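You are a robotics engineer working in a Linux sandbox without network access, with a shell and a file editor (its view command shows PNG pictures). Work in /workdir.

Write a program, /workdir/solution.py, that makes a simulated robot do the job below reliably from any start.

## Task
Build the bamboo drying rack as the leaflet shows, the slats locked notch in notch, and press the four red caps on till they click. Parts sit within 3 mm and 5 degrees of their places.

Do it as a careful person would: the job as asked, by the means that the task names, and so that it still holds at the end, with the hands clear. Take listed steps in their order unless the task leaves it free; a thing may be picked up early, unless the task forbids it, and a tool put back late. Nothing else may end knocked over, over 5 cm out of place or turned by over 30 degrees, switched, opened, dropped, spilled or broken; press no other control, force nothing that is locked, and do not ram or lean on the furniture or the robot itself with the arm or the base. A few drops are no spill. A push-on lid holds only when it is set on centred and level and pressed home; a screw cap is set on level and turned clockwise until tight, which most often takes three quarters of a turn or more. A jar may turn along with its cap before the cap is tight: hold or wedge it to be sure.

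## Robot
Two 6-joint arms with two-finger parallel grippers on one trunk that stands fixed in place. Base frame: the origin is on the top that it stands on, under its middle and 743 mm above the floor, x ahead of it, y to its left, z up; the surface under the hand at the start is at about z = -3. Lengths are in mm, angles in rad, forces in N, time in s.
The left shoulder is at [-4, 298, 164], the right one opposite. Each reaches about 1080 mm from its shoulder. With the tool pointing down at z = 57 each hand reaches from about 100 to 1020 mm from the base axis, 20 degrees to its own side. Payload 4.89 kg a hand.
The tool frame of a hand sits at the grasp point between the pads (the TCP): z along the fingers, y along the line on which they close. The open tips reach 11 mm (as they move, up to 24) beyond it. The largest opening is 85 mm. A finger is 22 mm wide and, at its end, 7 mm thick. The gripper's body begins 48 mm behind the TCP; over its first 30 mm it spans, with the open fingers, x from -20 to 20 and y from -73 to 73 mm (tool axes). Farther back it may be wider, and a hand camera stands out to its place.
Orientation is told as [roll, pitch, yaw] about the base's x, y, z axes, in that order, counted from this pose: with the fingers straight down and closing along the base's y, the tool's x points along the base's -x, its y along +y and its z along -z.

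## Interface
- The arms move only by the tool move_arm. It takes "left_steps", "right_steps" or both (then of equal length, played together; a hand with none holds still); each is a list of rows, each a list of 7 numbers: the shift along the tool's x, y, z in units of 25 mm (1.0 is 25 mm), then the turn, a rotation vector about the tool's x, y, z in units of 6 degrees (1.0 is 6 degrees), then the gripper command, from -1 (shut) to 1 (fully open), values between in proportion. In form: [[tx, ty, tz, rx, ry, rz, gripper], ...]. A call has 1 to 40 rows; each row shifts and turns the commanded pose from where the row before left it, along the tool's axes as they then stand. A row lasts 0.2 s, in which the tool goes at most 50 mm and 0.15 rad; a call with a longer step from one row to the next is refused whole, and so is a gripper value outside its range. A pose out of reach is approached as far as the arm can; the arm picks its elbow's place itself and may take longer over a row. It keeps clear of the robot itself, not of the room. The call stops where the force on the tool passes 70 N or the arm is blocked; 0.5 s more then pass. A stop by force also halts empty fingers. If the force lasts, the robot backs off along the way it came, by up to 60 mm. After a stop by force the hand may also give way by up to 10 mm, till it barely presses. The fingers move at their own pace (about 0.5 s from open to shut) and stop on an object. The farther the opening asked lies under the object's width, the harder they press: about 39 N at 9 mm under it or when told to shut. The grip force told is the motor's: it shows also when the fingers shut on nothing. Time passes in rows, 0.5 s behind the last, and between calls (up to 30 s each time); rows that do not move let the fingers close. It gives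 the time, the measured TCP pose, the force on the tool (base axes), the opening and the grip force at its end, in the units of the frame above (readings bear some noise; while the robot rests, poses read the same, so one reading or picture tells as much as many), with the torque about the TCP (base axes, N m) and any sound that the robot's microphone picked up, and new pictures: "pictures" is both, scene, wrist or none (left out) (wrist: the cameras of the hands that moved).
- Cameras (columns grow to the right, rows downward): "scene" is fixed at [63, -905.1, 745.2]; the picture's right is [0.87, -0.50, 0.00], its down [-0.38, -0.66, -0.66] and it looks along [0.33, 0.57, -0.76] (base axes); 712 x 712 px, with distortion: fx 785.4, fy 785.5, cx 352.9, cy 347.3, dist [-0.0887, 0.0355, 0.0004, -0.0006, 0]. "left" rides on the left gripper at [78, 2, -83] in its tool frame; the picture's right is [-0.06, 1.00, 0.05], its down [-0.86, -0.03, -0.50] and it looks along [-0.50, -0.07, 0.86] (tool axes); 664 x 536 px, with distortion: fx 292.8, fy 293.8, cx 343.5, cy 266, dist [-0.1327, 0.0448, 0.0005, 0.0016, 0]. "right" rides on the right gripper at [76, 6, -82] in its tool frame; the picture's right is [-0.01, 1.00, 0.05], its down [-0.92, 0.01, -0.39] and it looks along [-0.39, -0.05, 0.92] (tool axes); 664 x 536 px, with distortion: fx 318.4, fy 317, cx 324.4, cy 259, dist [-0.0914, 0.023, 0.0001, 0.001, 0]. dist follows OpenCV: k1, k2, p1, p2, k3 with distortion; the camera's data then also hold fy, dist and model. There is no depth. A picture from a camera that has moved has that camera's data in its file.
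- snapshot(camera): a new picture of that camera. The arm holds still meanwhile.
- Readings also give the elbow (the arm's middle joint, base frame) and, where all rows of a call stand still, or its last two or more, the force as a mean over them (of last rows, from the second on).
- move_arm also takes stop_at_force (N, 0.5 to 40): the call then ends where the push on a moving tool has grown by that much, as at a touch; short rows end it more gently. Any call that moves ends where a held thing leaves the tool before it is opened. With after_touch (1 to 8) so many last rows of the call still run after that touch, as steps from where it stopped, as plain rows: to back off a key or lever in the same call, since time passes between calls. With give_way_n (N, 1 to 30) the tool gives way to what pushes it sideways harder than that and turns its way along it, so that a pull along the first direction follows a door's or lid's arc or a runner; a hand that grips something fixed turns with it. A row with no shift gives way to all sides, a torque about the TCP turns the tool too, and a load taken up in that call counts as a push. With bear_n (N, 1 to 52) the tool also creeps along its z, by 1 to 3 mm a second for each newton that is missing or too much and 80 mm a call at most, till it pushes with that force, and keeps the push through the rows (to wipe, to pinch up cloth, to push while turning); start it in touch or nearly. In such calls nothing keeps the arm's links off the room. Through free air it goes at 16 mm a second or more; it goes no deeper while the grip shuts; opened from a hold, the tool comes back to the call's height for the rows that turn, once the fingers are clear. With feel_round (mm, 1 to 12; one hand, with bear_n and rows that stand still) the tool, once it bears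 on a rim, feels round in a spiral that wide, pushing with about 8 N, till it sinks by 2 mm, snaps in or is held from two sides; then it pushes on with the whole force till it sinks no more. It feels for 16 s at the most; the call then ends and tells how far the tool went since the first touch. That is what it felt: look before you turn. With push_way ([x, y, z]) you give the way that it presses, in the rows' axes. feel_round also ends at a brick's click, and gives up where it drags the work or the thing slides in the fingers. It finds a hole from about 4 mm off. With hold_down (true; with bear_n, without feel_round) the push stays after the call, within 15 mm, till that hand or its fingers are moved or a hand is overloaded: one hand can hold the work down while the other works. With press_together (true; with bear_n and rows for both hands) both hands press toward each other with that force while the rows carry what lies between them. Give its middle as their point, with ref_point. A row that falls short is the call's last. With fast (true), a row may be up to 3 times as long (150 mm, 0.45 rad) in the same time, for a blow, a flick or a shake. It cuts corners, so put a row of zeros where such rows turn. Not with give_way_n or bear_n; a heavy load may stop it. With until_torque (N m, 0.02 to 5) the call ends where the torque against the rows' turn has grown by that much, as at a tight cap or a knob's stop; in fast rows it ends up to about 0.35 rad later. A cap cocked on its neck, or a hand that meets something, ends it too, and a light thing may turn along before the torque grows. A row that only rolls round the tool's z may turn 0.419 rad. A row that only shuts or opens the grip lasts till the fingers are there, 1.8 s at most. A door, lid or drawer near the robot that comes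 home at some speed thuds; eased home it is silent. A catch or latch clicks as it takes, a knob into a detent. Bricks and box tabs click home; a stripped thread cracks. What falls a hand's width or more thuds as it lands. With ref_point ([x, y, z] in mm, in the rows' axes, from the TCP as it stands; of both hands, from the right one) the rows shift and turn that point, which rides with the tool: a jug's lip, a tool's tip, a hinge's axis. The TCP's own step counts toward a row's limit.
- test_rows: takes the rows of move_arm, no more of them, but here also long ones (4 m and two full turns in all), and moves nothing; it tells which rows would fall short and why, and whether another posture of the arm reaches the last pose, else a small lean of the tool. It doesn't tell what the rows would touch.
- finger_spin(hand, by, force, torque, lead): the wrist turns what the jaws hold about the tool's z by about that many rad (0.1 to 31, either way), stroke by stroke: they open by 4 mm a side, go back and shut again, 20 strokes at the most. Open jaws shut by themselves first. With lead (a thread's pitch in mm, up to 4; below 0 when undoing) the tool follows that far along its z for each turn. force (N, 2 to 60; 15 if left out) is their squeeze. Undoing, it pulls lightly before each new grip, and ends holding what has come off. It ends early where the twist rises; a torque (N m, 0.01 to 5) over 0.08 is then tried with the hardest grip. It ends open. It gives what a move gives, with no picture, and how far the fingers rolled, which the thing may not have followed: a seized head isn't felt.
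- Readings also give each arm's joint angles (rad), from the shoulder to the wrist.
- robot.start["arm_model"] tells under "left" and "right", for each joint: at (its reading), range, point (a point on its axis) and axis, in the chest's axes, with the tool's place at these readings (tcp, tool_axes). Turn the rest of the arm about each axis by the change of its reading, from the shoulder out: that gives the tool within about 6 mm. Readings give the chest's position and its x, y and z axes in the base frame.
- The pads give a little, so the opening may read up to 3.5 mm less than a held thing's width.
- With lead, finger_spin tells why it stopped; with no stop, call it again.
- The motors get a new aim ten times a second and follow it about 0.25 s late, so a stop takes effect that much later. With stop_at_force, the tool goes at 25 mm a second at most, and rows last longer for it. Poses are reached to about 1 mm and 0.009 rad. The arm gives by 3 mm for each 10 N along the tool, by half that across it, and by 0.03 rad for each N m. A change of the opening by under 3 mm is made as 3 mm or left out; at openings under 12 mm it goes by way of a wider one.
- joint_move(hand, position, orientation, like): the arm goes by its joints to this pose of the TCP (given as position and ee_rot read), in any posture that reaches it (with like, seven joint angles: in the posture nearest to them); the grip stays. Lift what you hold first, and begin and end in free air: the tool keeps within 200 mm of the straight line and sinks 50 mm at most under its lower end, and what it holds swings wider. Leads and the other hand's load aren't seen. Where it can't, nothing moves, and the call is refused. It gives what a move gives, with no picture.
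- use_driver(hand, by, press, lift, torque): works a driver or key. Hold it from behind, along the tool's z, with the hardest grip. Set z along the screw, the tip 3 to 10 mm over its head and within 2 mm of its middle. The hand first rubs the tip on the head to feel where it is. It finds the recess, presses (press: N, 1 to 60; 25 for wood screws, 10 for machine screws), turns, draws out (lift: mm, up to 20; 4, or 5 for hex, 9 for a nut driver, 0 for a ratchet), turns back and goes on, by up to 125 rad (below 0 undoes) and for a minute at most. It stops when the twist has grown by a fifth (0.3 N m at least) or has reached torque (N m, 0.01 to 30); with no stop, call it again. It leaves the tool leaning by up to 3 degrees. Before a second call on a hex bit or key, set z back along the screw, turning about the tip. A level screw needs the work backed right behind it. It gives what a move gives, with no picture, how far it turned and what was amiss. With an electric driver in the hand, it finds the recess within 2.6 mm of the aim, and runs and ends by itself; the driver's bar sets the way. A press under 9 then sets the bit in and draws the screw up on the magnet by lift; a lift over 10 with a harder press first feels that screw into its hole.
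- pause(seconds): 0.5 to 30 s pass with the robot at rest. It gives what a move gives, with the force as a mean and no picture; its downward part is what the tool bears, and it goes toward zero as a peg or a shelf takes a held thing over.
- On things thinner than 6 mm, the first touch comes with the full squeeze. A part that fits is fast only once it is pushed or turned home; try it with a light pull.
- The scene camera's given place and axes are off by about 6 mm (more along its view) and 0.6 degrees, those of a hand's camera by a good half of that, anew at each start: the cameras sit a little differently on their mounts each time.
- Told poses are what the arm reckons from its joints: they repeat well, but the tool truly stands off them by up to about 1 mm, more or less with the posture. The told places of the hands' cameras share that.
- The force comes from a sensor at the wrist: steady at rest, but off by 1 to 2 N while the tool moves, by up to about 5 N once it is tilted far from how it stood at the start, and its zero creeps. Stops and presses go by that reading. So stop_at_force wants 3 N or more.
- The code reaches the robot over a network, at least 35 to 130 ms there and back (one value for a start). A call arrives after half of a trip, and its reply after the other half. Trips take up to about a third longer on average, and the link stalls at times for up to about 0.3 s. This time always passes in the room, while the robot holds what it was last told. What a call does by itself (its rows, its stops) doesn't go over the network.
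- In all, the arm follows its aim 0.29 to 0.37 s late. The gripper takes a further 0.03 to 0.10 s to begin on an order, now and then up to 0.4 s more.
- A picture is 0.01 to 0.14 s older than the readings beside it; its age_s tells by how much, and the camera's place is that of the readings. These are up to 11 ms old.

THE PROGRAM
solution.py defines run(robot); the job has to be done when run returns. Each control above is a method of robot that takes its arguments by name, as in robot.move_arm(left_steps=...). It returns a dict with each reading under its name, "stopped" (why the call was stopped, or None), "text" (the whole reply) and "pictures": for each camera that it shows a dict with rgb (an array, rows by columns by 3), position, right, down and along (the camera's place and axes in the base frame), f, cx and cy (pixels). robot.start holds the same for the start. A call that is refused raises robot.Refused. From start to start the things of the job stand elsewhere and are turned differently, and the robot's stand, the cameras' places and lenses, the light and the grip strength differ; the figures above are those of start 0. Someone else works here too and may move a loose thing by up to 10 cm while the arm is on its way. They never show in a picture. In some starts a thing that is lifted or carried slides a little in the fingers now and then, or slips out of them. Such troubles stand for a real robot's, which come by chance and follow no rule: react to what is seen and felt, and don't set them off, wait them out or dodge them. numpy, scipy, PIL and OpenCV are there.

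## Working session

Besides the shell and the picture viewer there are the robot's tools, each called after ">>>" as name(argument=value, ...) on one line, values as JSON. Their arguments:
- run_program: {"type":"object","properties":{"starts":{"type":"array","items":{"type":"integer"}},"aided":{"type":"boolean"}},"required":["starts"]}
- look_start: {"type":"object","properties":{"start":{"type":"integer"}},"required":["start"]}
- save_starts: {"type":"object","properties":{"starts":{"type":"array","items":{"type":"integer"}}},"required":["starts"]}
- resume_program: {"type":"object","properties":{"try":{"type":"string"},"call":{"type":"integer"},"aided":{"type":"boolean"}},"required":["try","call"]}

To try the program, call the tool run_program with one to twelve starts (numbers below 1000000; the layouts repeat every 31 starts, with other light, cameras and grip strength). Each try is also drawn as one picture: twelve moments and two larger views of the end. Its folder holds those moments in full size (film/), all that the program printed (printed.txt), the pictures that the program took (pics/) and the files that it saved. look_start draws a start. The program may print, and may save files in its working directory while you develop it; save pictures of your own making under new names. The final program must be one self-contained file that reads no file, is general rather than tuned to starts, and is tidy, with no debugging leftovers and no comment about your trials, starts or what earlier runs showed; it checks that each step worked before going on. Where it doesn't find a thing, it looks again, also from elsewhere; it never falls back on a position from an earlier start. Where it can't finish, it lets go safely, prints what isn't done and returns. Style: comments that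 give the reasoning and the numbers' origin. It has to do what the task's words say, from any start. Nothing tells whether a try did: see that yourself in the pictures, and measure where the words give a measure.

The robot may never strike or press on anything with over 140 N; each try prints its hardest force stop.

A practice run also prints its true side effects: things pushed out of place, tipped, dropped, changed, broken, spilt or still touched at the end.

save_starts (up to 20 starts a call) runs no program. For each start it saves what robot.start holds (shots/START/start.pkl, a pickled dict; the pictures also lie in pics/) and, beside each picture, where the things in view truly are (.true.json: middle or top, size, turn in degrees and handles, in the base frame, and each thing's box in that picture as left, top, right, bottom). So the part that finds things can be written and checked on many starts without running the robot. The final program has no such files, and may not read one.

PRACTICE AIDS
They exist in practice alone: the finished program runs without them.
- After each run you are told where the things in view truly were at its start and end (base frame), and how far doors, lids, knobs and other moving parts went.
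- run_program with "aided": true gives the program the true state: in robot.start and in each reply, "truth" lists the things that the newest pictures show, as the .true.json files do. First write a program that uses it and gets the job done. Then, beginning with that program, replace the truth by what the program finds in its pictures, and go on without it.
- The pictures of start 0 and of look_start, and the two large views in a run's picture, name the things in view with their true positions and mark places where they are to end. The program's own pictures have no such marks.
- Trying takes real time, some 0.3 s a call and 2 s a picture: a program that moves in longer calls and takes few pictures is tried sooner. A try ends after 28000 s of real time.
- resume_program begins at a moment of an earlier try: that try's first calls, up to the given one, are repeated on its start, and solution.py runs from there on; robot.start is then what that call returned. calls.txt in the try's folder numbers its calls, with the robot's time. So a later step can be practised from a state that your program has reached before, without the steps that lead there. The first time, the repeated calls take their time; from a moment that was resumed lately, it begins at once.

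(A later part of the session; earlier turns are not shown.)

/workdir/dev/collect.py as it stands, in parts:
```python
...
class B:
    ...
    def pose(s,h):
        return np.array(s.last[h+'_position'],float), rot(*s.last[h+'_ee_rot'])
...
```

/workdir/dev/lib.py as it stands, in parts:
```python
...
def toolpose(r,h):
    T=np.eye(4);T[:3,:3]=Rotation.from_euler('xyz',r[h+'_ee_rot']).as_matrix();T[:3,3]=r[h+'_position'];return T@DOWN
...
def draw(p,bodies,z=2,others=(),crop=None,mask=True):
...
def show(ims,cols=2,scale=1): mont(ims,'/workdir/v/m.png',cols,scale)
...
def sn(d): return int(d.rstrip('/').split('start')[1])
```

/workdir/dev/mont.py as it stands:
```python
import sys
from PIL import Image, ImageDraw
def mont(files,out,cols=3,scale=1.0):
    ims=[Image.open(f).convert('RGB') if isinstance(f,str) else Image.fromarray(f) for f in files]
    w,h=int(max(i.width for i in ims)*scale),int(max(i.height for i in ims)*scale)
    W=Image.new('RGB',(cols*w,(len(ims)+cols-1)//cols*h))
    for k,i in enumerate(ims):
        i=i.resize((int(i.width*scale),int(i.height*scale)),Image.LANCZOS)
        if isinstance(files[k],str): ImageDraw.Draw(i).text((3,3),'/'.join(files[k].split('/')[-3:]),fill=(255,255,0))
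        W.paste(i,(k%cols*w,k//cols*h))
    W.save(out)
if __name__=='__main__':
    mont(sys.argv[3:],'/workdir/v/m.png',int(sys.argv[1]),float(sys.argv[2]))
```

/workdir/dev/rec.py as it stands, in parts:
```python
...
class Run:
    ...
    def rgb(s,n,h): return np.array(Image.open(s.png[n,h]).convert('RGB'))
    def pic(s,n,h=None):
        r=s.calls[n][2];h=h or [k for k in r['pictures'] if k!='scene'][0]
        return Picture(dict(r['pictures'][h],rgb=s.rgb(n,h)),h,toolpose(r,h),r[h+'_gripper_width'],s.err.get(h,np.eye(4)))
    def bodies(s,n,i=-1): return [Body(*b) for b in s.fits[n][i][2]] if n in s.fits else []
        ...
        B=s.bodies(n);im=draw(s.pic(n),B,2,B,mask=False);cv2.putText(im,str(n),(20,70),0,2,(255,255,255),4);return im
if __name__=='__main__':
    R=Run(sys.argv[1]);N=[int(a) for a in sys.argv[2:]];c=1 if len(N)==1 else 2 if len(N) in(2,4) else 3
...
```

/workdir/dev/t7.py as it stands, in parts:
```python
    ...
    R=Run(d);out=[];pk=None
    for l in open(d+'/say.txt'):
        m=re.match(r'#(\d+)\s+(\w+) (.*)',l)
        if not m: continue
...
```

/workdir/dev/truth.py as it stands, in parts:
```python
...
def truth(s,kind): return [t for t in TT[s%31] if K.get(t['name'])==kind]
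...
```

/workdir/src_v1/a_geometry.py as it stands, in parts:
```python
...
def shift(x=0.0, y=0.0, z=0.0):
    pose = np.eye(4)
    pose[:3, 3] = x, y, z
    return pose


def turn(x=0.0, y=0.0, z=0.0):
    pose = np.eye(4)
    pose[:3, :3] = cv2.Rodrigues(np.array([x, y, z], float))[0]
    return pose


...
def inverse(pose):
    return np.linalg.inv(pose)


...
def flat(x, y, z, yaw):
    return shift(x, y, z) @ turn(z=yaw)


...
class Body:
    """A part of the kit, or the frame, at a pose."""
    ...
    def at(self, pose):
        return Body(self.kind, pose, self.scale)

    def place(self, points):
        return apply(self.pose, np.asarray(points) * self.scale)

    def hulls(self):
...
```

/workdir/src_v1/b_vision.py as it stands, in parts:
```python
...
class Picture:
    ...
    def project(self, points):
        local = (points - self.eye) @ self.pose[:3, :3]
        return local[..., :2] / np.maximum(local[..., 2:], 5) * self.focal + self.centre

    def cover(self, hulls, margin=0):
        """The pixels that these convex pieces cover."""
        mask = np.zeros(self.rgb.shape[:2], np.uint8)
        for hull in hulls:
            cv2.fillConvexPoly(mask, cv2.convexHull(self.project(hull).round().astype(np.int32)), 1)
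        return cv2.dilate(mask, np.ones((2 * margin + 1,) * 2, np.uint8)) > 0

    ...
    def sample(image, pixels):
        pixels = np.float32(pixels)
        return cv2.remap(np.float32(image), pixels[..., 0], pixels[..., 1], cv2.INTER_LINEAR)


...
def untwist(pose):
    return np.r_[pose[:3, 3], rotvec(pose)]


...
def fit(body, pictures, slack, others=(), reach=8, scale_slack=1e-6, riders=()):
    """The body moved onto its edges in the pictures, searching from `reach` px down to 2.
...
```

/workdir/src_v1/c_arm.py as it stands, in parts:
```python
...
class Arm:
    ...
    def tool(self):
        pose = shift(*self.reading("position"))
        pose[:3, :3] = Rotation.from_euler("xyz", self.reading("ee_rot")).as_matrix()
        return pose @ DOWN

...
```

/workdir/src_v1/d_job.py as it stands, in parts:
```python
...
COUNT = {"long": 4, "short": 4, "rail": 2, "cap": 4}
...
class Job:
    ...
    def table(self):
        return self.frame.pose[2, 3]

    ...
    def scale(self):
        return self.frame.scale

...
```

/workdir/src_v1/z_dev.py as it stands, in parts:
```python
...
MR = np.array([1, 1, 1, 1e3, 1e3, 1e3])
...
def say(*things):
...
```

View /workdir/v/m.png

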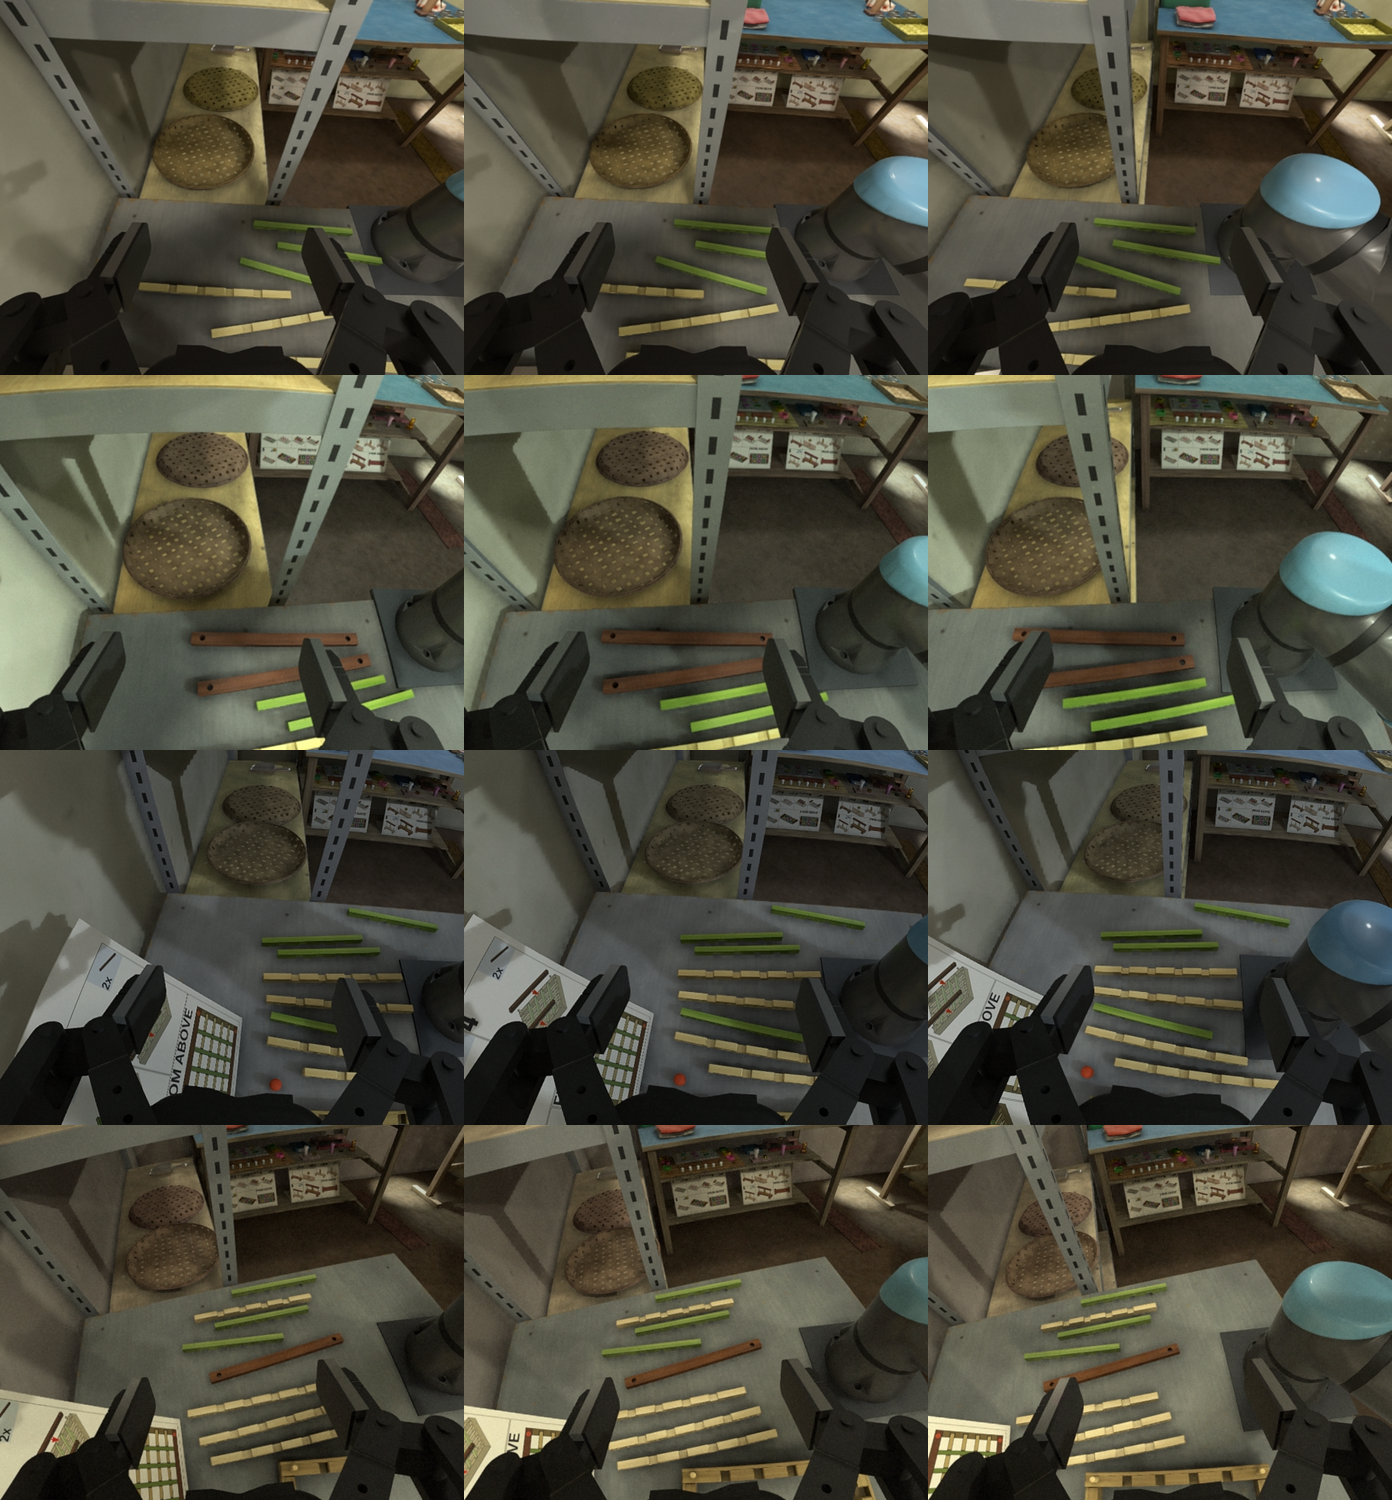

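```bash
cd /workdir/dev && cat > t8.py <<'E'
from rec import *
def posts(pictures, table):
    xs, ys, zs = np.arange(150, 850, 3.0), np.arange(-850, -400, 4.0), table + np.arange(0, 250, 5.0)
    points = np.stack(np.meshgrid(xs, ys, zs, indexing='ij'), -1).reshape(-1, len(zs), 3)
    P=[]
    for p in pictures:
        px = p.project(points)
        v = p.sample(cv2.GaussianBlur(np.log(p.channels[...,0]+8),(0,0),1), px)
        v = (v - cv2.blur(v,(11,1)))*(p.sample(p.clear,px)>0.99)
        P.append(v/np.sqrt((v**2).mean(1,keepdims=True)+0.03**2))
    S=np.min([(a*b).mean(1) for a,b in itertools.combinations(P,2)],0).reshape(len(xs),len(ys))
    F=np.array([(v*np.exp(2j*np.pi*zs/50)).mean(1) for v in P])
    G=(abs(F.mean(0))**2*2).reshape(S.shape)
    return xs,ys,S,G,P
ims=[]
for d in sorted(glob.glob('/workdir/runs/014_*')):
    R=Run(d);s=sn(d);t=time.time()
    xs,ys,S,G,P=posts([R.pic(n) for n in (5,6,7)],TR.table(s))
    for M in (S,G):
        pk=sorted([(round(float(M[i,j]),2),int(xs[i]),int(ys[j])) for i,j in np.argwhere((M>0.3)&(M>=cv2.dilate(M,np.ones((31,31)))))],reverse=True)
        print(s%31,pk[:5])
        ims.append(np.dstack([(M.clip(0,1)*255).astype('uint8')]*3))
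    L=TR.truth(s,'leaflet');print('    ',L and (L[0]['centre'],L[0]['yaw']),round(time.time()-t,1))
show(ims,8,1.5)
E
python3 t8.py
```

```text
13 [(0.99, 666, -698), (0.99, 306, -690), (0.88, 297, -514), (0.88, 234, -570), (0.86, 378, -506)]
13 [(0.44, 234, -502), (0.37, 231, -762), (0.36, 360, -406), (0.3, 378, -506)]
     ([564.0, -173.0, 128.0], -91.0) 0.9
14 [(0.99, 696, -670), (0.99, 336, -682), (0.93, 321, -514), (0.74, 717, -794), (0.63, 162, -746)]
14 [(0.56, 390, -414), (0.39, 261, -498), (0.32, 549, -622), (0.32, 261, -778), (0.31, 159, -778)]
     ([564.0, -157.0, 128.0], -88.0) 0.6
20 [(0.97, 453, -462), (0.76, 189, -554), (0.69, 270, -454), (0.68, 357, -538), (0.67, 201, -810)]
20 [(0.35, 261, -850)]
     ([622.0, 70.0, 124.0], -81.0) 0.7
24 [(0.98, 348, -510), (0.74, 234, -546), (0.73, 168, -554), (0.63, 234, -410), (0.6, 150, -790)]
24 []
     ([543.0, 38.0, 126.0], -85.0) 0.7
27 [(0.9, 453, -462), (0.73, 195, -558), (0.71, 357, -538), (0.63, 261, -550), (0.59, 342, -446)]
27 [(0.33, 270, -850)]
     ([627.0, 85.0, 123.0], -82.0) 0.7
0 [(0.99, 453, -698), (0.82, 441, -542), (0.77, 351, -582), (0.76, 261, -490), (0.75, 201, -586)]
0 [(0.47, 369, -562), (0.41, 318, -566), (0.33, 519, -850)]
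     ([631.0, -142.0, 130.0], -82.0) 0.6
1 [(0.99, 600, -582), (0.99, 246, -546), (0.69, 366, -410), (0.64, 588, -802), (0.46, 384, -530)]
1 [(0.38, 405, -442), (0.36, 348, -446), (0.35, 243, -638), (0.32, 171, -646)]
     ([565.0, -59.0, 125.0], -97.0) 0.6
3 [(0.99, 327, -534), (0.94, 696, -746), (0.84, 249, -522), (0.81, 693, -546), (0.8, 162, -526)]
3 [(0.44, 420, -782), (0.37, 339, -634), (0.35, 309, -410), (0.32, 270, -646)]
     ([588.0, -7.0, 132.0], -91.0) 0.6
```

```bash
cd /workdir/dev && cat > t8.py <<'E'
from rec import *
for d,xy in (('014_start106',(306,-690)),('014_start96',(327,-534)),('014_start117',(348,-510))):
    R=Run(d);p=R.pic(6);zs=np.arange(0,280,1.)
    v=p.sample(np.log(p.channels[...,0]+8),p.project(np.c_[np.tile(xy,(len(zs),1)),zs])[None])[0];v-=v.mean()
    T=np.arange(20,70,.25);A=[abs((v*np.exp(2j*np.pi*zs/t)).mean()) for t in T];print(T[np.argmax(A)],max(A),v.std())
def posts(pictures, table):
    xs, ys, zs = np.arange(150, 900, 3.0), np.arange(-850, -400, 4.0), table + np.arange(0, 228, 38/8)
    points = np.stack(np.meshgrid(xs, ys, zs, indexing='ij'), -1).reshape(-1, len(zs), 3)
    P=[]
    for p in pictures:
        px = p.project(points)
        v = p.sample(np.log(p.channels[...,0]+8), px)
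        w = (v*np.exp(2j*np.pi*zs/38)).reshape(len(v),-1,8).mean(2)*(p.sample(p.clear,px)>0.99).reshape(len(v),-1,8).all(2)
        P.append(w/np.maximum(abs(w),0.1))
    return xs,ys,abs(np.mean(P,axis=(0,2))).reshape(len(xs),len(ys))
for d in sorted(glob.glob('/workdir/runs/014_*')):
  for N in ((5,6,7),(5,7)):
    R=Run(d);s=sn(d);t=time.time()
    xs,ys,M=posts([R.pic(n) for n in N],TR.table(s))
    pk=sorted([(round(float(M[i,j]),2),int(xs[i]),int(ys[j])) for i,j in np.argwhere((M>0.3)&(M>=cv2.dilate(M,np.ones((31,31)))))],reverse=True)
    print(s%31,pk[:5])
E
python3 t8.py
```

```text
38.0 0.3350112277473537 0.5138512
37.5 0.3194262205300135 0.48274738
38.5 0.32155893307863304 0.5052965
13 [(1.0, 663, -694), (1.0, 306, -690), (0.63, 300, -498), (0.51, 384, -494), (0.49, 159, -630)]
13 [(1.0, 666, -698), (1.0, 306, -690), (0.67, 300, -498), (0.53, 384, -494), (0.51, 174, -626)]
14 [(1.0, 336, -686), (0.99, 696, -670), (0.72, 285, -542), (0.69, 366, -514), (0.56, 180, -546)]
14 [(1.0, 699, -670), (1.0, 336, -686), (0.74, 285, -542), (0.72, 357, -542), (0.6, 411, -746)]
20 [(0.99, 453, -462), (0.42, 150, -842), (0.38, 327, -818), (0.35, 402, -782), (0.35, 354, -610)]
20 [(0.99, 453, -462), (0.45, 402, -778), (0.43, 357, -610), (0.42, 456, -850), (0.41, 183, -834)]
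24 [(1.0, 348, -506), (0.5, 708, -474), (0.41, 273, -806), (0.39, 522, -702), (0.38, 153, -818)]
24 [(1.0, 348, -506), (0.5, 708, -474), (0.48, 522, -702), (0.42, 468, -766), (0.42, 153, -818)]
27 [(0.88, 459, -466), (0.47, 792, -406), (0.43, 204, -826), (0.42, 336, -790), (0.41, 150, -834)]
27 [(0.83, 459, -466), (0.47, 351, -606), (0.46, 792, -406), (0.45, 405, -810), (0.45, 213, -778)]
0 [(1.0, 450, -694), (0.78, 369, -506), (0.66, 801, -638), (0.39, 279, -662), (0.36, 552, -638)]
0 [(1.0, 450, -694), (0.76, 387, -502), (0.65, 801, -638), (0.51, 210, -646), (0.47, 297, -806)]
1 [(1.0, 249, -542), (0.99, 606, -590), (0.39, 342, -810), (0.38, 453, -694), (0.35, 417, -450)]
1 [(1.0, 249, -542), (0.99, 606, -590), (0.44, 342, -810), (0.43, 453, -694), (0.43, 417, -450)]
3 [(0.99, 327, -534), (0.83, 684, -542), (0.5, 435, -786), (0.47, 150, -802), (0.35, 354, -446)]
3 [(1.0, 327, -534), (0.75, 684, -542), (0.54, 462, -786), (0.48, 150, -790), (0.42, 267, -802)]
```

```bash
cd /workdir/dev && python3 mont.py 3 0.7 ../shots/2/pics/000_scene.png ../shots/1/pics/000_scene.png ../shots/21/pics/000_scene.png
```

```text
(no output)
```

View /workdir/v/m.png

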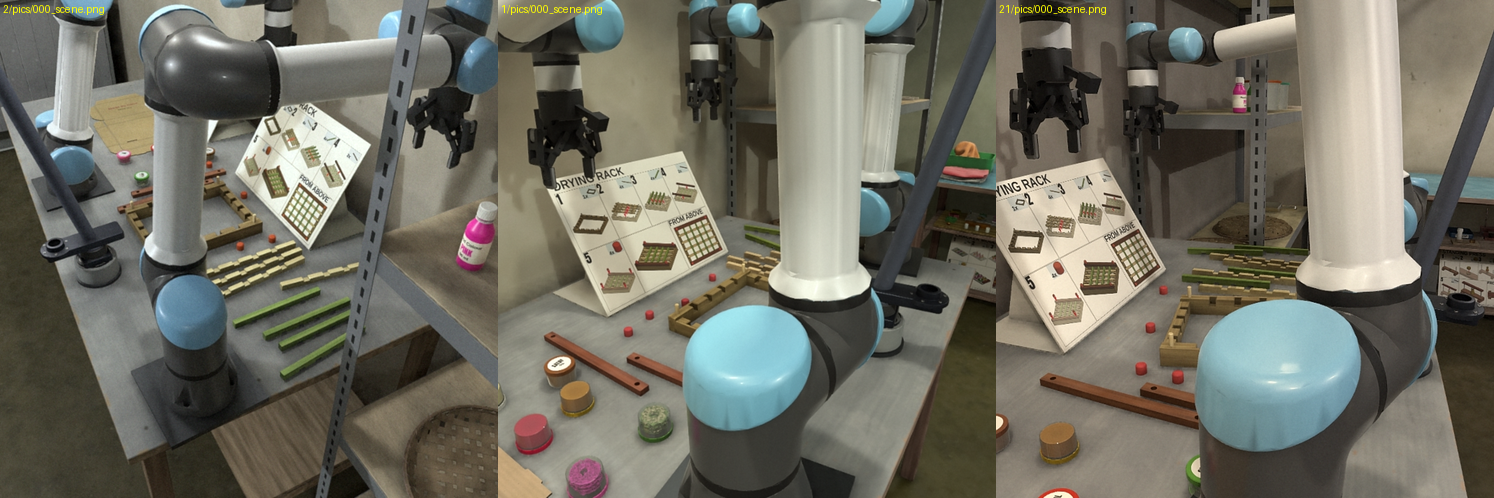

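```bash
cd /workdir/dev && cat > t9.py <<'E'
from rec import *
import re
ims=[]
for d in sorted(glob.glob('/workdir/runs/01[23]_*')):
    R=Run(d);s=sn(d);out={'cap':[],'rail':[]}
    for (n,h) in R.png:
        if h=='scene' or n==0 or (n>20 and not (n>170 and n%3==0)): continue
        p=R.pic(n,h)
        for t in R.calls[n][2].get('truth',[]):
            k=TR.K.get(t['name'])
            if k in out and 'centre' in t:
                b=Body(k,flat(*t['centre'][:2],t['foot_top_z'][0],np.radians(t['yaw'])),TR.scale(s))
                if ((b.middle-p.eye)@p.pose[:3,2])<50: continue
                m=cv2.erode(np.uint8(p.cover(b.hulls())&p.clear),np.ones((5,5)))>0
                if m.sum()>25 and np.median(p.redness[m])>.15: out[k].append([np.median(p.redness[m]),np.median(p.yellowness[m]),np.median(p.rgb[m][:,0])])
    print(d[-8:],*[(k,len(v),np.percentile(v,[3,50,97],axis=0).T.round(2).tolist()) for k,v in out.items() if v])
E
python3 t9.py
cat > t10.py <<'E'
from rec import *
import re
def helds():
  for d in sorted(glob.glob('/workdir/runs/01[23]_*')):
    R=Run(d)
    for l in open(d+'/say.txt'):
        m=re.match(r'#(\d+)\s+(\w+) (.*)',l)
        if not m: continue
        n=int(m[1])
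        if m[2] in COUNT: kind=m[2];h=m[3].split()[0];lean=float(m[3].split()[2])
        if m[2]=='part': pk=n
        if m[2]=='held' and R.calls[n][2][h+'_gripper_width']<30:
            part=R.bodies(pk)[0];held=inverse(toolpose(R.calls[pk+2][2],h))@part.pose
            held=part.at(shift(held[0, 3], 0, held[2, 3]) @ turn(y=np.arctan2(-held[2, 0], held[0, 0])))
            yield R,n,pk,held,lean,float(m[3].strip('[').split()[0])
if __name__=='__main__':
  ims=[]
  for R,n,pk,held,lean,x in helds():
    if held.kind=='short':
      for q,b in ((R.pic(pk),R.bodies(pk)[0]),(R.pic(n),None)):
        b=b or held.at(q.tool@held.pose);c=q.project(b.place([[-104.5,0,16]]))[0].astype(int)
        im=draw(q,[b],3,crop=(c[0]-28,max(c[1]-22,0),c[0]+28,max(c[1]-22,0)+48),mask=False);cv2.putText(im,'%s %d %.1f'%(R.d[-2:],n,x),(2,12),0,.45,(255,255,255),1);ims.append(im)
  show(ims,8,1.1)
E
python3 t10.py
```

```text
2_start1 ('cap', 26, [[0.64, 0.84, 0.91], [0.3, 0.41, 0.43], [143.68, 180.66, 212.5]]) ('rail', 14, [[0.36, 0.39, 0.44], [0.32, 0.37, 0.49], [55.67, 140.45, 162.22]])
2_start2 ('cap', 25, [[0.68, 0.73, 0.85], [0.62, 0.71, 0.77], [120.9, 172.21, 244.37]]) ('rail', 14, [[0.3, 0.32, 0.34], [0.26, 0.3, 0.37], [78.21, 122.79, 172.78]])
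2_start4 ('cap', 31, [[0.6, 0.63, 0.66], [0.63, 0.72, 0.79], [80.03, 142.42, 188.67]]) ('rail', 13, [[0.32, 0.35, 0.37], [0.57, 0.68, 0.78], [113.66, 125.11, 143.16]])
2_start5 ('cap', 48, [[0.52, 0.75, 0.84], [0.39, 0.44, 0.52], [60.95, 122.92, 183.07]]) ('rail', 26, [[0.28, 0.3, 0.35], [0.43, 0.52, 0.73], [48.28, 92.14, 126.05]])
3_start0 ('cap', 25, [[0.8, 0.98, 1.06], [0.5, 0.57, 0.66], [75.2, 151.71, 169.65]]) ('rail', 10, [[0.22, 0.42, 0.46], [0.27, 0.52, 0.57], [31.73, 73.63, 101.18]])
_start10 ('cap', 28, [[0.81, 0.85, 0.9], [0.43, 0.47, 0.54], [99.13, 183.75, 215.38]]) ('rail', 13, [[0.39, 0.41, 0.44], [0.47, 0.52, 0.57], [82.88, 130.29, 140.09]])
_start13 ('cap', 22, [[0.77, 0.81, 0.82], [0.62, 0.94, 1.03], [128.74, 183.5, 224.29]]) ('rail', 10, [[0.43, 0.49, 0.51], [0.34, 0.58, 0.66], [113.99, 129.94, 149.89]])
3_start3 ('cap', 26, [[0.81, 0.87, 0.93], [0.4, 0.43, 0.44], [133.77, 163.98, 199.23]]) ('rail', 11, [[0.31, 0.35, 0.39], [0.47, 0.56, 0.64], [86.9, 104.55, 123.84]])
3_start6 ('cap', 40, [[0.6, 0.64, 0.65], [0.78, 0.93, 1.03], [105.31, 175.69, 207.74]]) ('rail', 22, [[0.29, 0.32, 0.37], [0.3, 0.38, 0.47], [64.77, 124.07, 148.09]])
3_start7 ('cap', 24, [[0.43, 0.61, 0.63], [0.59, 0.75, 0.85], [69.2, 118.32, 137.96]]) ('rail', 12, [[0.31, 0.35, 0.39], [0.3, 0.32, 0.36], [53.24, 84.45, 113.21]])
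3_start8 ('cap', 28, [[0.28, 0.71, 0.76], [0.31, 1.03, 1.12], [104.47, 171.16, 251.34]]) ('rail', 13, [[0.24, 0.31, 0.34], [0.39, 0.57, 0.62], [92.78, 110.19, 144.29]])
3_start9 ('cap', 85, [[0.49, 0.62, 0.67], [0.34, 0.64, 0.79], [65.38, 144.43, 182.49]]) ('rail', 45, [[0.28, 0.33, 0.39], [0.31, 0.53, 0.68], [60.36, 120.0, 143.16]])
```

View /workdir/v/m.png

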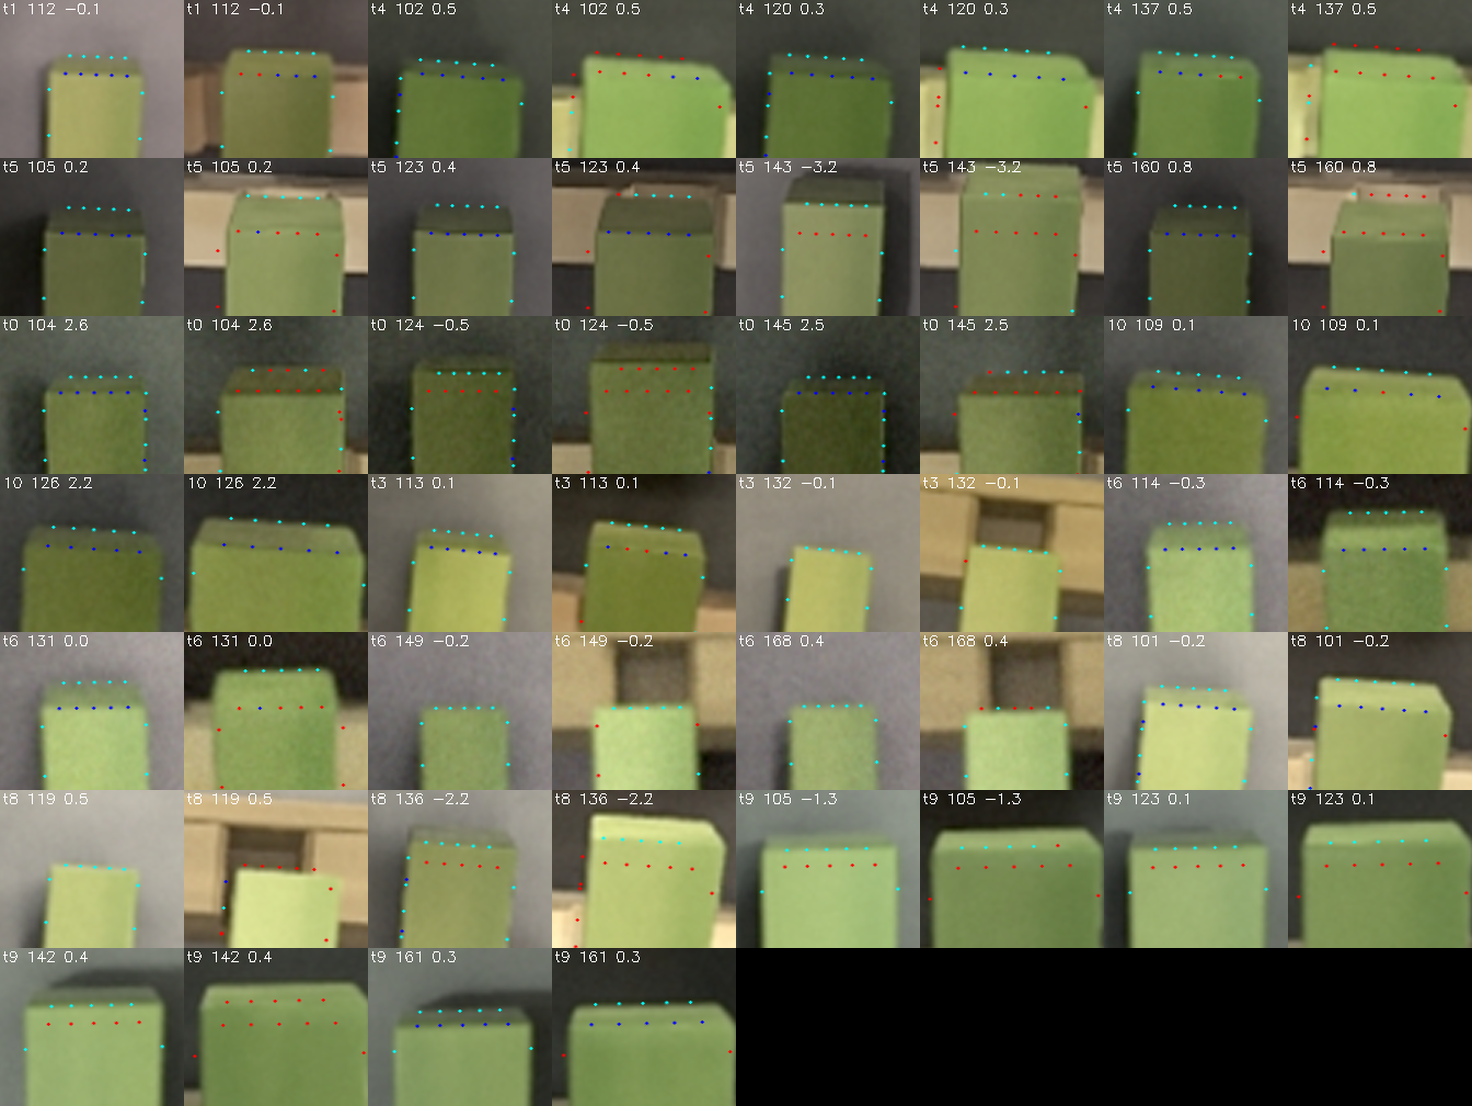

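```bash
cd /workdir/dev && grep frame ../runs/013_start10/say.txt | cut -c1-110 | tail -9; python3 rec.py 013_start10 109 126
```

```text
#90   frame [-0.1 0.4 0.3 2.0 2.8 0.1] 0.83 [0.1 0.1 0.1 1.1 1.0 0.6]
#102   frame [-0.1 -0.2 0.4 1.7 1.1 -0.9] 0.86 [0.1 0.0 0.1 1.0 0.9 0.4]
#109   frame [0.0 -0.5 0.2 1.9 -0.3 -0.0] 0.82 [0.1 0.1 0.1 1.2 0.9 0.4]
#119   frame [0.8 -0.1 0.3 2.1 1.8 -0.7] 0.81 [0.1 0.0 0.1 1.0 0.7 0.3]
#126   frame [-0.1 -0.8 -0.1 1.4 0.4 -0.2] 0.42 [0.0 0.1 0.1 0.9 0.7 0.5]
    frame = self.track_frame(picture, [part])
  File "solution.py", line 833, in track_frame
    raise Trouble("the frame isn't where it was")
<run_path>.Trouble: the frame isn't where it was
```

View /workdir/v/m.png

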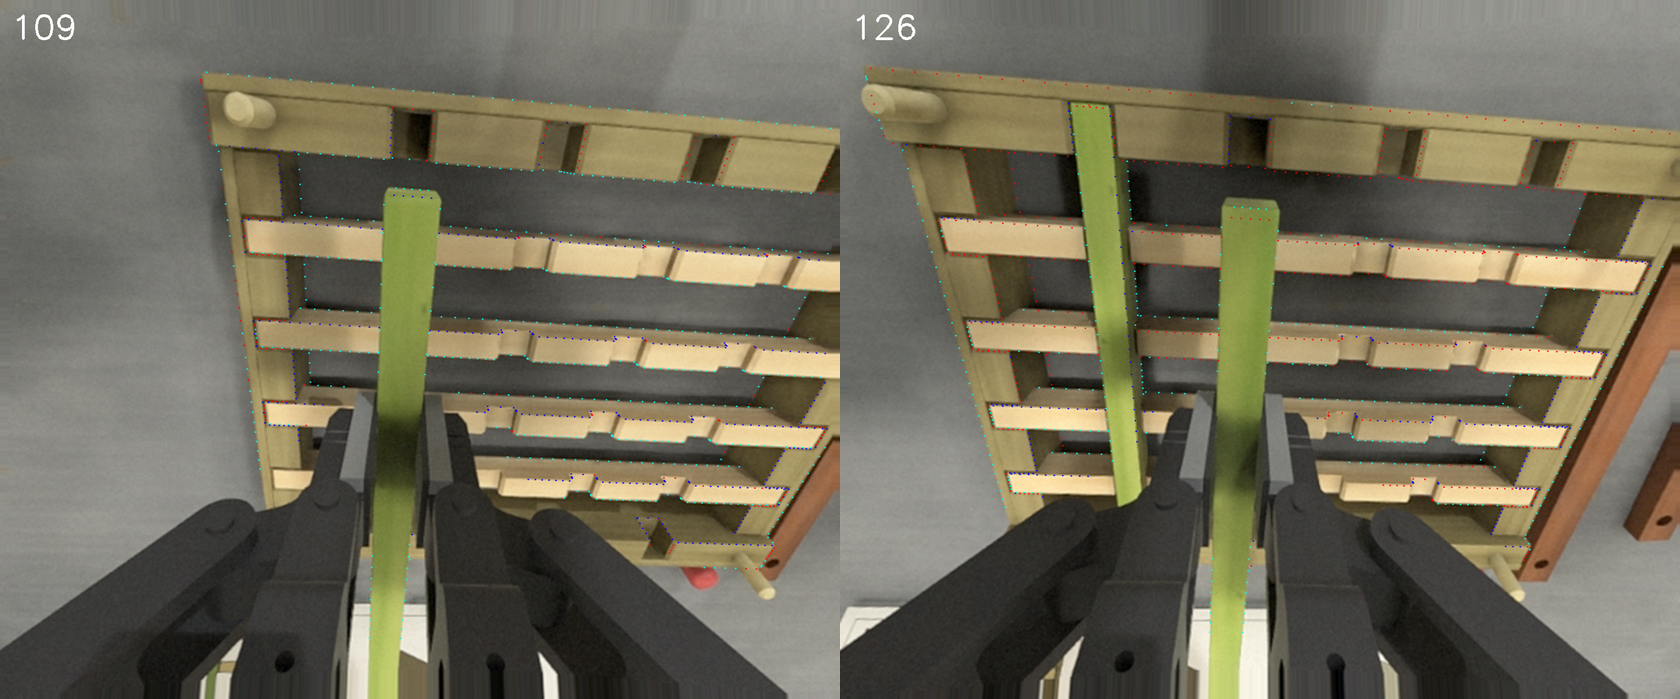

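```bash
cd /workdir/dev && python3 -c "
from rec import *
R=Run('013_start10')
for n in (109,119,126):
    B=R.bodies(n);p=R.pic(n);nm,k,r=R.calls[n];h=p.hand
    o=[b for b in B[1:] if b.pose[2,3]>50];rid=[b.at(inverse(B[0].pose)@b.pose) for b in B[1:] if b.pose[2,3]<50]
    f=B[0]
    for i in range(3): f=fit(f,[p],[10,10,5,.02,.02,.05],o,8,riders=rid)
    print(n,h,untwist(inverse(B[0].pose)@f.pose)*MR,f.match,r['pictures'][h]['age_s'],r[h+'_position'],r[h+'_ee_rot'],(inverse(p.tool)@p.told)[:3,3]);print((np.array(k[h+'_steps'])[-7:,:6]).round(2))
"
```

```text
109 right [ 0.08  0.15  0.1   3.83 -0.78 -0.03] 0.8218905472636816 0.046 [312.3, -79.9, 103.4] [-0.002, 0.0, 0.134] [ 74.92  -0.55 -80.3 ]
[[-0.14  0.92 -0.   -0.    0.    0.08]
 [-0.13  0.92 -0.   -0.    0.    0.08]
 [-0.92 -0.12 -0.    0.   -0.    0.  ]
 [-0.92 -0.12 -0.    0.   -0.    0.  ]
 [ 0.   -0.    0.    0.   -0.    0.  ]
 [ 0.   -0.    0.    0.   -0.    0.  ]
 [ 0.   -0.    0.    0.   -0.    0.  ]]
119 right [ 0.    0.15  0.3   4.05  0.96 -0.05] 0.825 0.048 [332.3, -78.3, 138.8] [0.0, -0.003, 0.132] [ 75.01  -0.7  -80.13]
[[-0.   -0.   -1.23 -0.   -0.   -0.  ]
 [-0.   -0.   -1.23 -0.   -0.   -0.  ]
 [-0.    0.   -0.   -0.   -0.   -0.  ]
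 [-0.    0.   -0.   -0.   -0.   -0.  ]
 [-0.    0.   -0.   -0.   -0.   -0.  ]]
126 right [ 0.07 -0.48  0.46 -0.84  5.08 -0.39] 0.33481349911190056 0.024 [304.0, -29.7, 101.5] [0.002, 0.002, 0.127] [ 74.77  -0.7  -80.35]
[[-0.14  1.06 -0.   -0.    0.    0.02]
 [-0.14  1.06 -0.   -0.    0.    0.02]
 [-0.8  -0.11 -0.   -0.    0.    0.  ]
 [-0.8  -0.11 -0.   -0.   -0.    0.  ]
 [ 0.    0.    0.    0.   -0.    0.  ]
 [ 0.    0.    0.    0.   -0.    0.  ]
 [ 0.    0.    0.    0.   -0.    0.  ]]
```

```bash
cd /workdir/dev && python3 -c "
from rec import *
R=Run('013_start10')
for n in (109,126):
    B=R.bodies(n);p=R.pic(n);nm,k,r=R.calls[n];h=p.hand
    print(r['pictures'][h]);print([(t['name'],t['centre'],t['yaw'],t['tilt']) for t in r['truth'] if 'frame' in t['name']], B[0].pose[:3,3])
    o=[b for b in B[1:] if b.pose[2,3]>50];rid=[b.at(inverse(B[0].pose)@b.pose) for b in B[1:] if b.pose[2,3]<50]
    for dz in (0,2,4):
      for reach in (3,8):
        f=B[0].at(shift(z=dz)@B[0].pose)
        for i in range(2): f=fit(f,[p],[10,10,5,.02,.02,.05],o,reach,riders=rid)
        print(n,dz,reach,untwist(inverse(B[0].pose)@f.pose)*MR,round(f.match,2))
    print(np.median(p.redness[300:340,60:100]),np.median(p.yellowness[300:340,60:100]))
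"
```

```text
{'position': array([238.1, -90.3, 183.7]), 'right': array([-0.2 ,  0.98,  0.02]), 'down': array([0.88, 0.17, 0.44]), 'along': array([ 0.43,  0.11, -0.9 ]), 'f': 369.2, 'cx': 332.1, 'cy': 261.7, 'fy': 369.4, 'dist': array([-0.15,  0.04, -0.  , -0.  ,  0.  ]), 'model': 'radial', 'age_s': 0.046}
[('rack frame', [322.0, -3.0, 28.0], -82.0, 0)] [322.35  -3.24  -0.77]
109 0 3 [ 0.02  0.13  0.07  3.47 -1.05  0.07] 0.82
109 0 8 [ 0.08  0.15  0.1   3.83 -0.8  -0.02] 0.82
109 2 3 [ 0.03  0.14  0.09  3.71 -1.01  0.04] 0.83
109 2 8 [ 0.08  0.15  0.11  3.81 -0.76 -0.03] 0.82
109 4 3 [ 0.04 -0.12  0.21 -5.81 -2.12  0.79] 0.74
109 4 8 [ 0.07  0.15  0.11  3.83 -0.81 -0.01] 0.82
-0.000992825 -0.0058267787
{'position': array([230.1, -40. , 182. ]), 'right': array([-0.2 ,  0.98,  0.03]), 'down': array([0.88, 0.17, 0.44]), 'along': array([ 0.42,  0.11, -0.9 ]), 'f': 369.2, 'cx': 332.1, 'cy': 261.7, 'fy': 369.4, 'dist': array([-0.15,  0.04, -0.  , -0.  ,  0.  ]), 'model': 'radial', 'age_s': 0.024}
[('rack frame', [322.0, -3.0, 28.0], -82.0, 0)] [323.08  -2.5   -1.07]
126 0 3 [ 0.02  0.66  0.31 -1.11  2.89 -0.82] 0.79
126 0 8 [ 0.06 -0.5   0.45 -0.93  4.93 -0.44] 0.33
126 2 3 [ 0.01  0.66  0.31 -1.14  2.94 -0.84] 0.79
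126 2 8 [ 0.07 -0.49  0.46 -0.91  5.01 -0.43] 0.33
126 4 3 [ 0.52  0.91  1.25  0.09 -4.78  1.08] 0.62
126 4 8 [ 0.07 -0.48  0.46 -0.9   4.99 -0.41] 0.33
-0.13443992 -0.44285065
```

```bash
cd /workdir/dev && python3 -c "
from rec import *
R=Run('013_start6')
for n,(nm,k,r) in R.calls.items():
    if 'heard' in r.get('text',''): print(n,[x for x in r if not x.startswith(('left','right'))],r.get('heard'),{a:b for a,b in k.items() if 'steps' not in a})
print({r['text'][:200] for d in ('013_start6','013_start3','013_start13') for n,(nm,k,r) in Run(d).calls.items() if nm=='test_rows'})
"; grep -h -A12 ' cap ' ../runs/013_start6/say.txt ../runs/012_start5/say.txt | grep 'inserted\|proud\|pressed\|heard' | cut -c1-90
```

```text
230 ['stopped', 'text', 't', 'chest position', 'chest axes', 'heard', 'stopped in row 18 (right hand)', 'truth', 'pictures'] snap {'stop_at_force': 10, 'pictures': 'none'}
248 ['stopped', 'text', 't', 'chest position', 'chest axes', 'heard', 'stopped in row 17 (right hand)', 'truth', 'pictures'] snap {'stop_at_force': 10, 'pictures': 'none'}
266 ['stopped', 'text', 't', 'chest position', 'chest axes', 'heard', 'stopped in row 17 (left hand)', 'truth', 'pictures'] snap {'stop_at_force': 10, 'pictures': 'none'}
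283 ['stopped', 'text', 't', 'chest position', 'chest axes', 'heard', 'stopped in row 19 (left hand)', 'truth', 'pictures'] snap {'stop_at_force': 10, 'pictures': 'none'}
{"right hand would fall short: row 12, 13 (row 12: the arm would meet the robot's body; short by 10.0 mm and 0.0 rad; no clear posture reaches the last pose from here; it does with the tool turned by [0", "right hand would fall short: row 9, 10, 11 (row 9: the arm would meet the robot's body; short by 73.0 mm and 0.0 rad; no clear posture reaches the last pose from here; it does with the tool turned by ", "right hand would fall short: row 6, 7, 8, 9, 10, 11 (row 6: the arm would meet the robot's body; short by 14.0 mm and 0.0 rad; no clear posture reaches the last pose from here)", "right hand would fall short: row 12, 13 (row 12: the arm would meet the robot's body; short by 42.0 mm and 0.0 rad; no clear posture reaches the last pose from here; it does with the tool turned by [-", "right hand would fall short: row 7, 8, 9, 10 (row 7: the arm would meet the robot's body; short by 5.0 mm and 0.0 rad; no clear posture reaches the last pose from here; it does with the tool turned by", "right hand would fall short: row 10, 11 (row 10: the arm would meet the robot's body; short by 8.0 mm and 0.0 rad; no clear posture reaches the last pose from here; it does with the tool turned by [-0", "right hand would fall short: row 7, 8 (row 7: the arm would meet the robot's body; short by 81.0 mm and 0.0 rad; no clear posture reaches the last pose from here; it does with the tool turned by [-0.2", "right hand would fall short: row 10, 11 (row 10: the arm would meet the robot's body; short by 40.0 mm and 0.0 rad; no clear posture reaches the last pose from here; it does with the tool turned by [-", "right hand would fall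 short: row 7, 8, 9 (row 7: the arm would meet the robot's body; short by 72.0 mm and 0.0 rad; no clear posture reaches the last pose from here; it does with the tool turned by [-", "right hand would fall short: row 11, 12 (row 11: the arm would meet the robot's body; short by 23.0 mm and 0.0 rad; no clear posture reaches the last pose from here; it does with the tool turned by [-", "right hand would fall short: row 8, 9 (row 8: the arm would meet the robot's body; short by 31.0 mm and 0.0 rad; no clear posture reaches the last pose from here; it does with the tool turned by [-0.2", 'every row is in reach', "right hand would fall short: row 7, 8, 9, 10, 11 (row 7: the arm would meet the robot's body; short by 29.0 mm and 0.0 rad; no clear posture reaches the last pose from here)", "right hand would fall short: row 8, 9 (row 8: the arm would meet the robot's body; short by 23.0 mm and 0.0 rad; no clear posture reaches the last pose from here; it does with the tool turned by [-0.2", "right hand would fall short: row 7, 8 (row 7: the arm would meet the robot's body; short by 90.0 mm and 0.0 rad; no clear posture reaches the last pose from here; it does with the tool turned by [-0.2", "right hand would fall short: row 6, 7, 8, 9, 10 (row 6: the arm would meet the robot's body; short by 30.0 mm and 0.0 rad; no clear posture reaches the last pose from here; it does with the tool turne", "right hand would fall short: row 8, 9, 10, 11, 12 (row 8: the arm would meet the robot's body; short by 45.0 mm and 0.0 rad; no clear posture reaches the last pose from here; it does with the tool tur", "right hand would fall short: row 11, 12, 13, 14 (row 11: the arm would meet the robot's body; short by 47.0 mm and 0.0 rad; no clear posture reaches the last pose from here; it does with the tool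 turn", "right hand would fall short: row 6, 7, 8 (row 6: the arm would meet the robot's body; short by 31.0 mm and 0.0 rad; no clear posture reaches the last pose from here; it does with the tool turned by [-", "right hand would fall short: row 7, 8, 9, 10 (row 7: the arm would meet the robot's body; short by 49.0 mm and 0.0 rad; no clear posture reaches the last pose from here; it does with the tool turned b"}
#230    ! 560.30 ['heard: snap', "stopped in row 18 (right hand): the force on the tool ch
#230   inserted 0.76 [0.9 -0.9 -1.1] [-50.0 80.0 10.0]
#235   proud 0.44 [-0.4 0.7 1.4]
#248    ! 602.10 ['heard: snap', "stopped in row 17 (right hand): the force on the tool ch
#248   inserted 0.54 [-0.5 -0.2 -2.0] [-40.0 0.0 20.0]
#253   proud 0.84 [0.7 0.6 1.4]
#266    ! 645.60 ['heard: snap', "stopped in row 17 (left hand): the force on the tool cha
#266   inserted 0.23 [-1.2 -1.4 -2.6] [130.0 -50.0 0.0]
#271   proud 0.64 [-0.4 -1.3 0.6]
#283    ! 686.10 ['heard: snap', "stopped in row 19 (left hand): the force on the tool cha
#283   inserted 0.15 [-0.5 0.4 -1.6] [110.0 -20.0 10.0]
#288   proud 0.64 [-0.2 -1.1 0.9]
#219    ! 539.70 ['heard: snap', "stopped in row 19 (right hand): the force on the tool ch
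#219   inserted 0.40 True [0.3 -0.7 -1.8] [110.0 -20.0 20.0]
#224   proud 0.42 [-1.0 -0.6 1.4]
#225   pressed -0.18 [-11.0 -4.1 51.1]
#239   inserted 1.58 True [-0.4 0.0 1.6] [20.0 -70.0 -20.0]
#240    ! 586.00 ['heard: snap']
#244   proud 1.82 [-0.9 -0.1 2.0]
#245   pressed 1.02 [-8.5 -5.1 49.1]
#259    ! 630.20 ['heard: snap', "stopped in row 19 (right hand): the force on the tool ch
#259   inserted 0.42 True [0.5 1.0 -0.6] [-50.0 -40.0 20.0]
#264   proud 0.52 [-0.1 0.1 2.1]
#265   pressed -0.08 [-7.9 -8.0 50.5]
#278    ! 675.70 ['heard: snap', "stopped in row 16 (right hand): the force on the tool ch
#278   inserted 0.32 True [0.3 0.7 -0.4] [10.0 -60.0 -30.0]
#283   proud 0.62 [-0.4 -0.9 1.9]
#284   pressed -0.08 [-7.7 -8.5 50.5]
```

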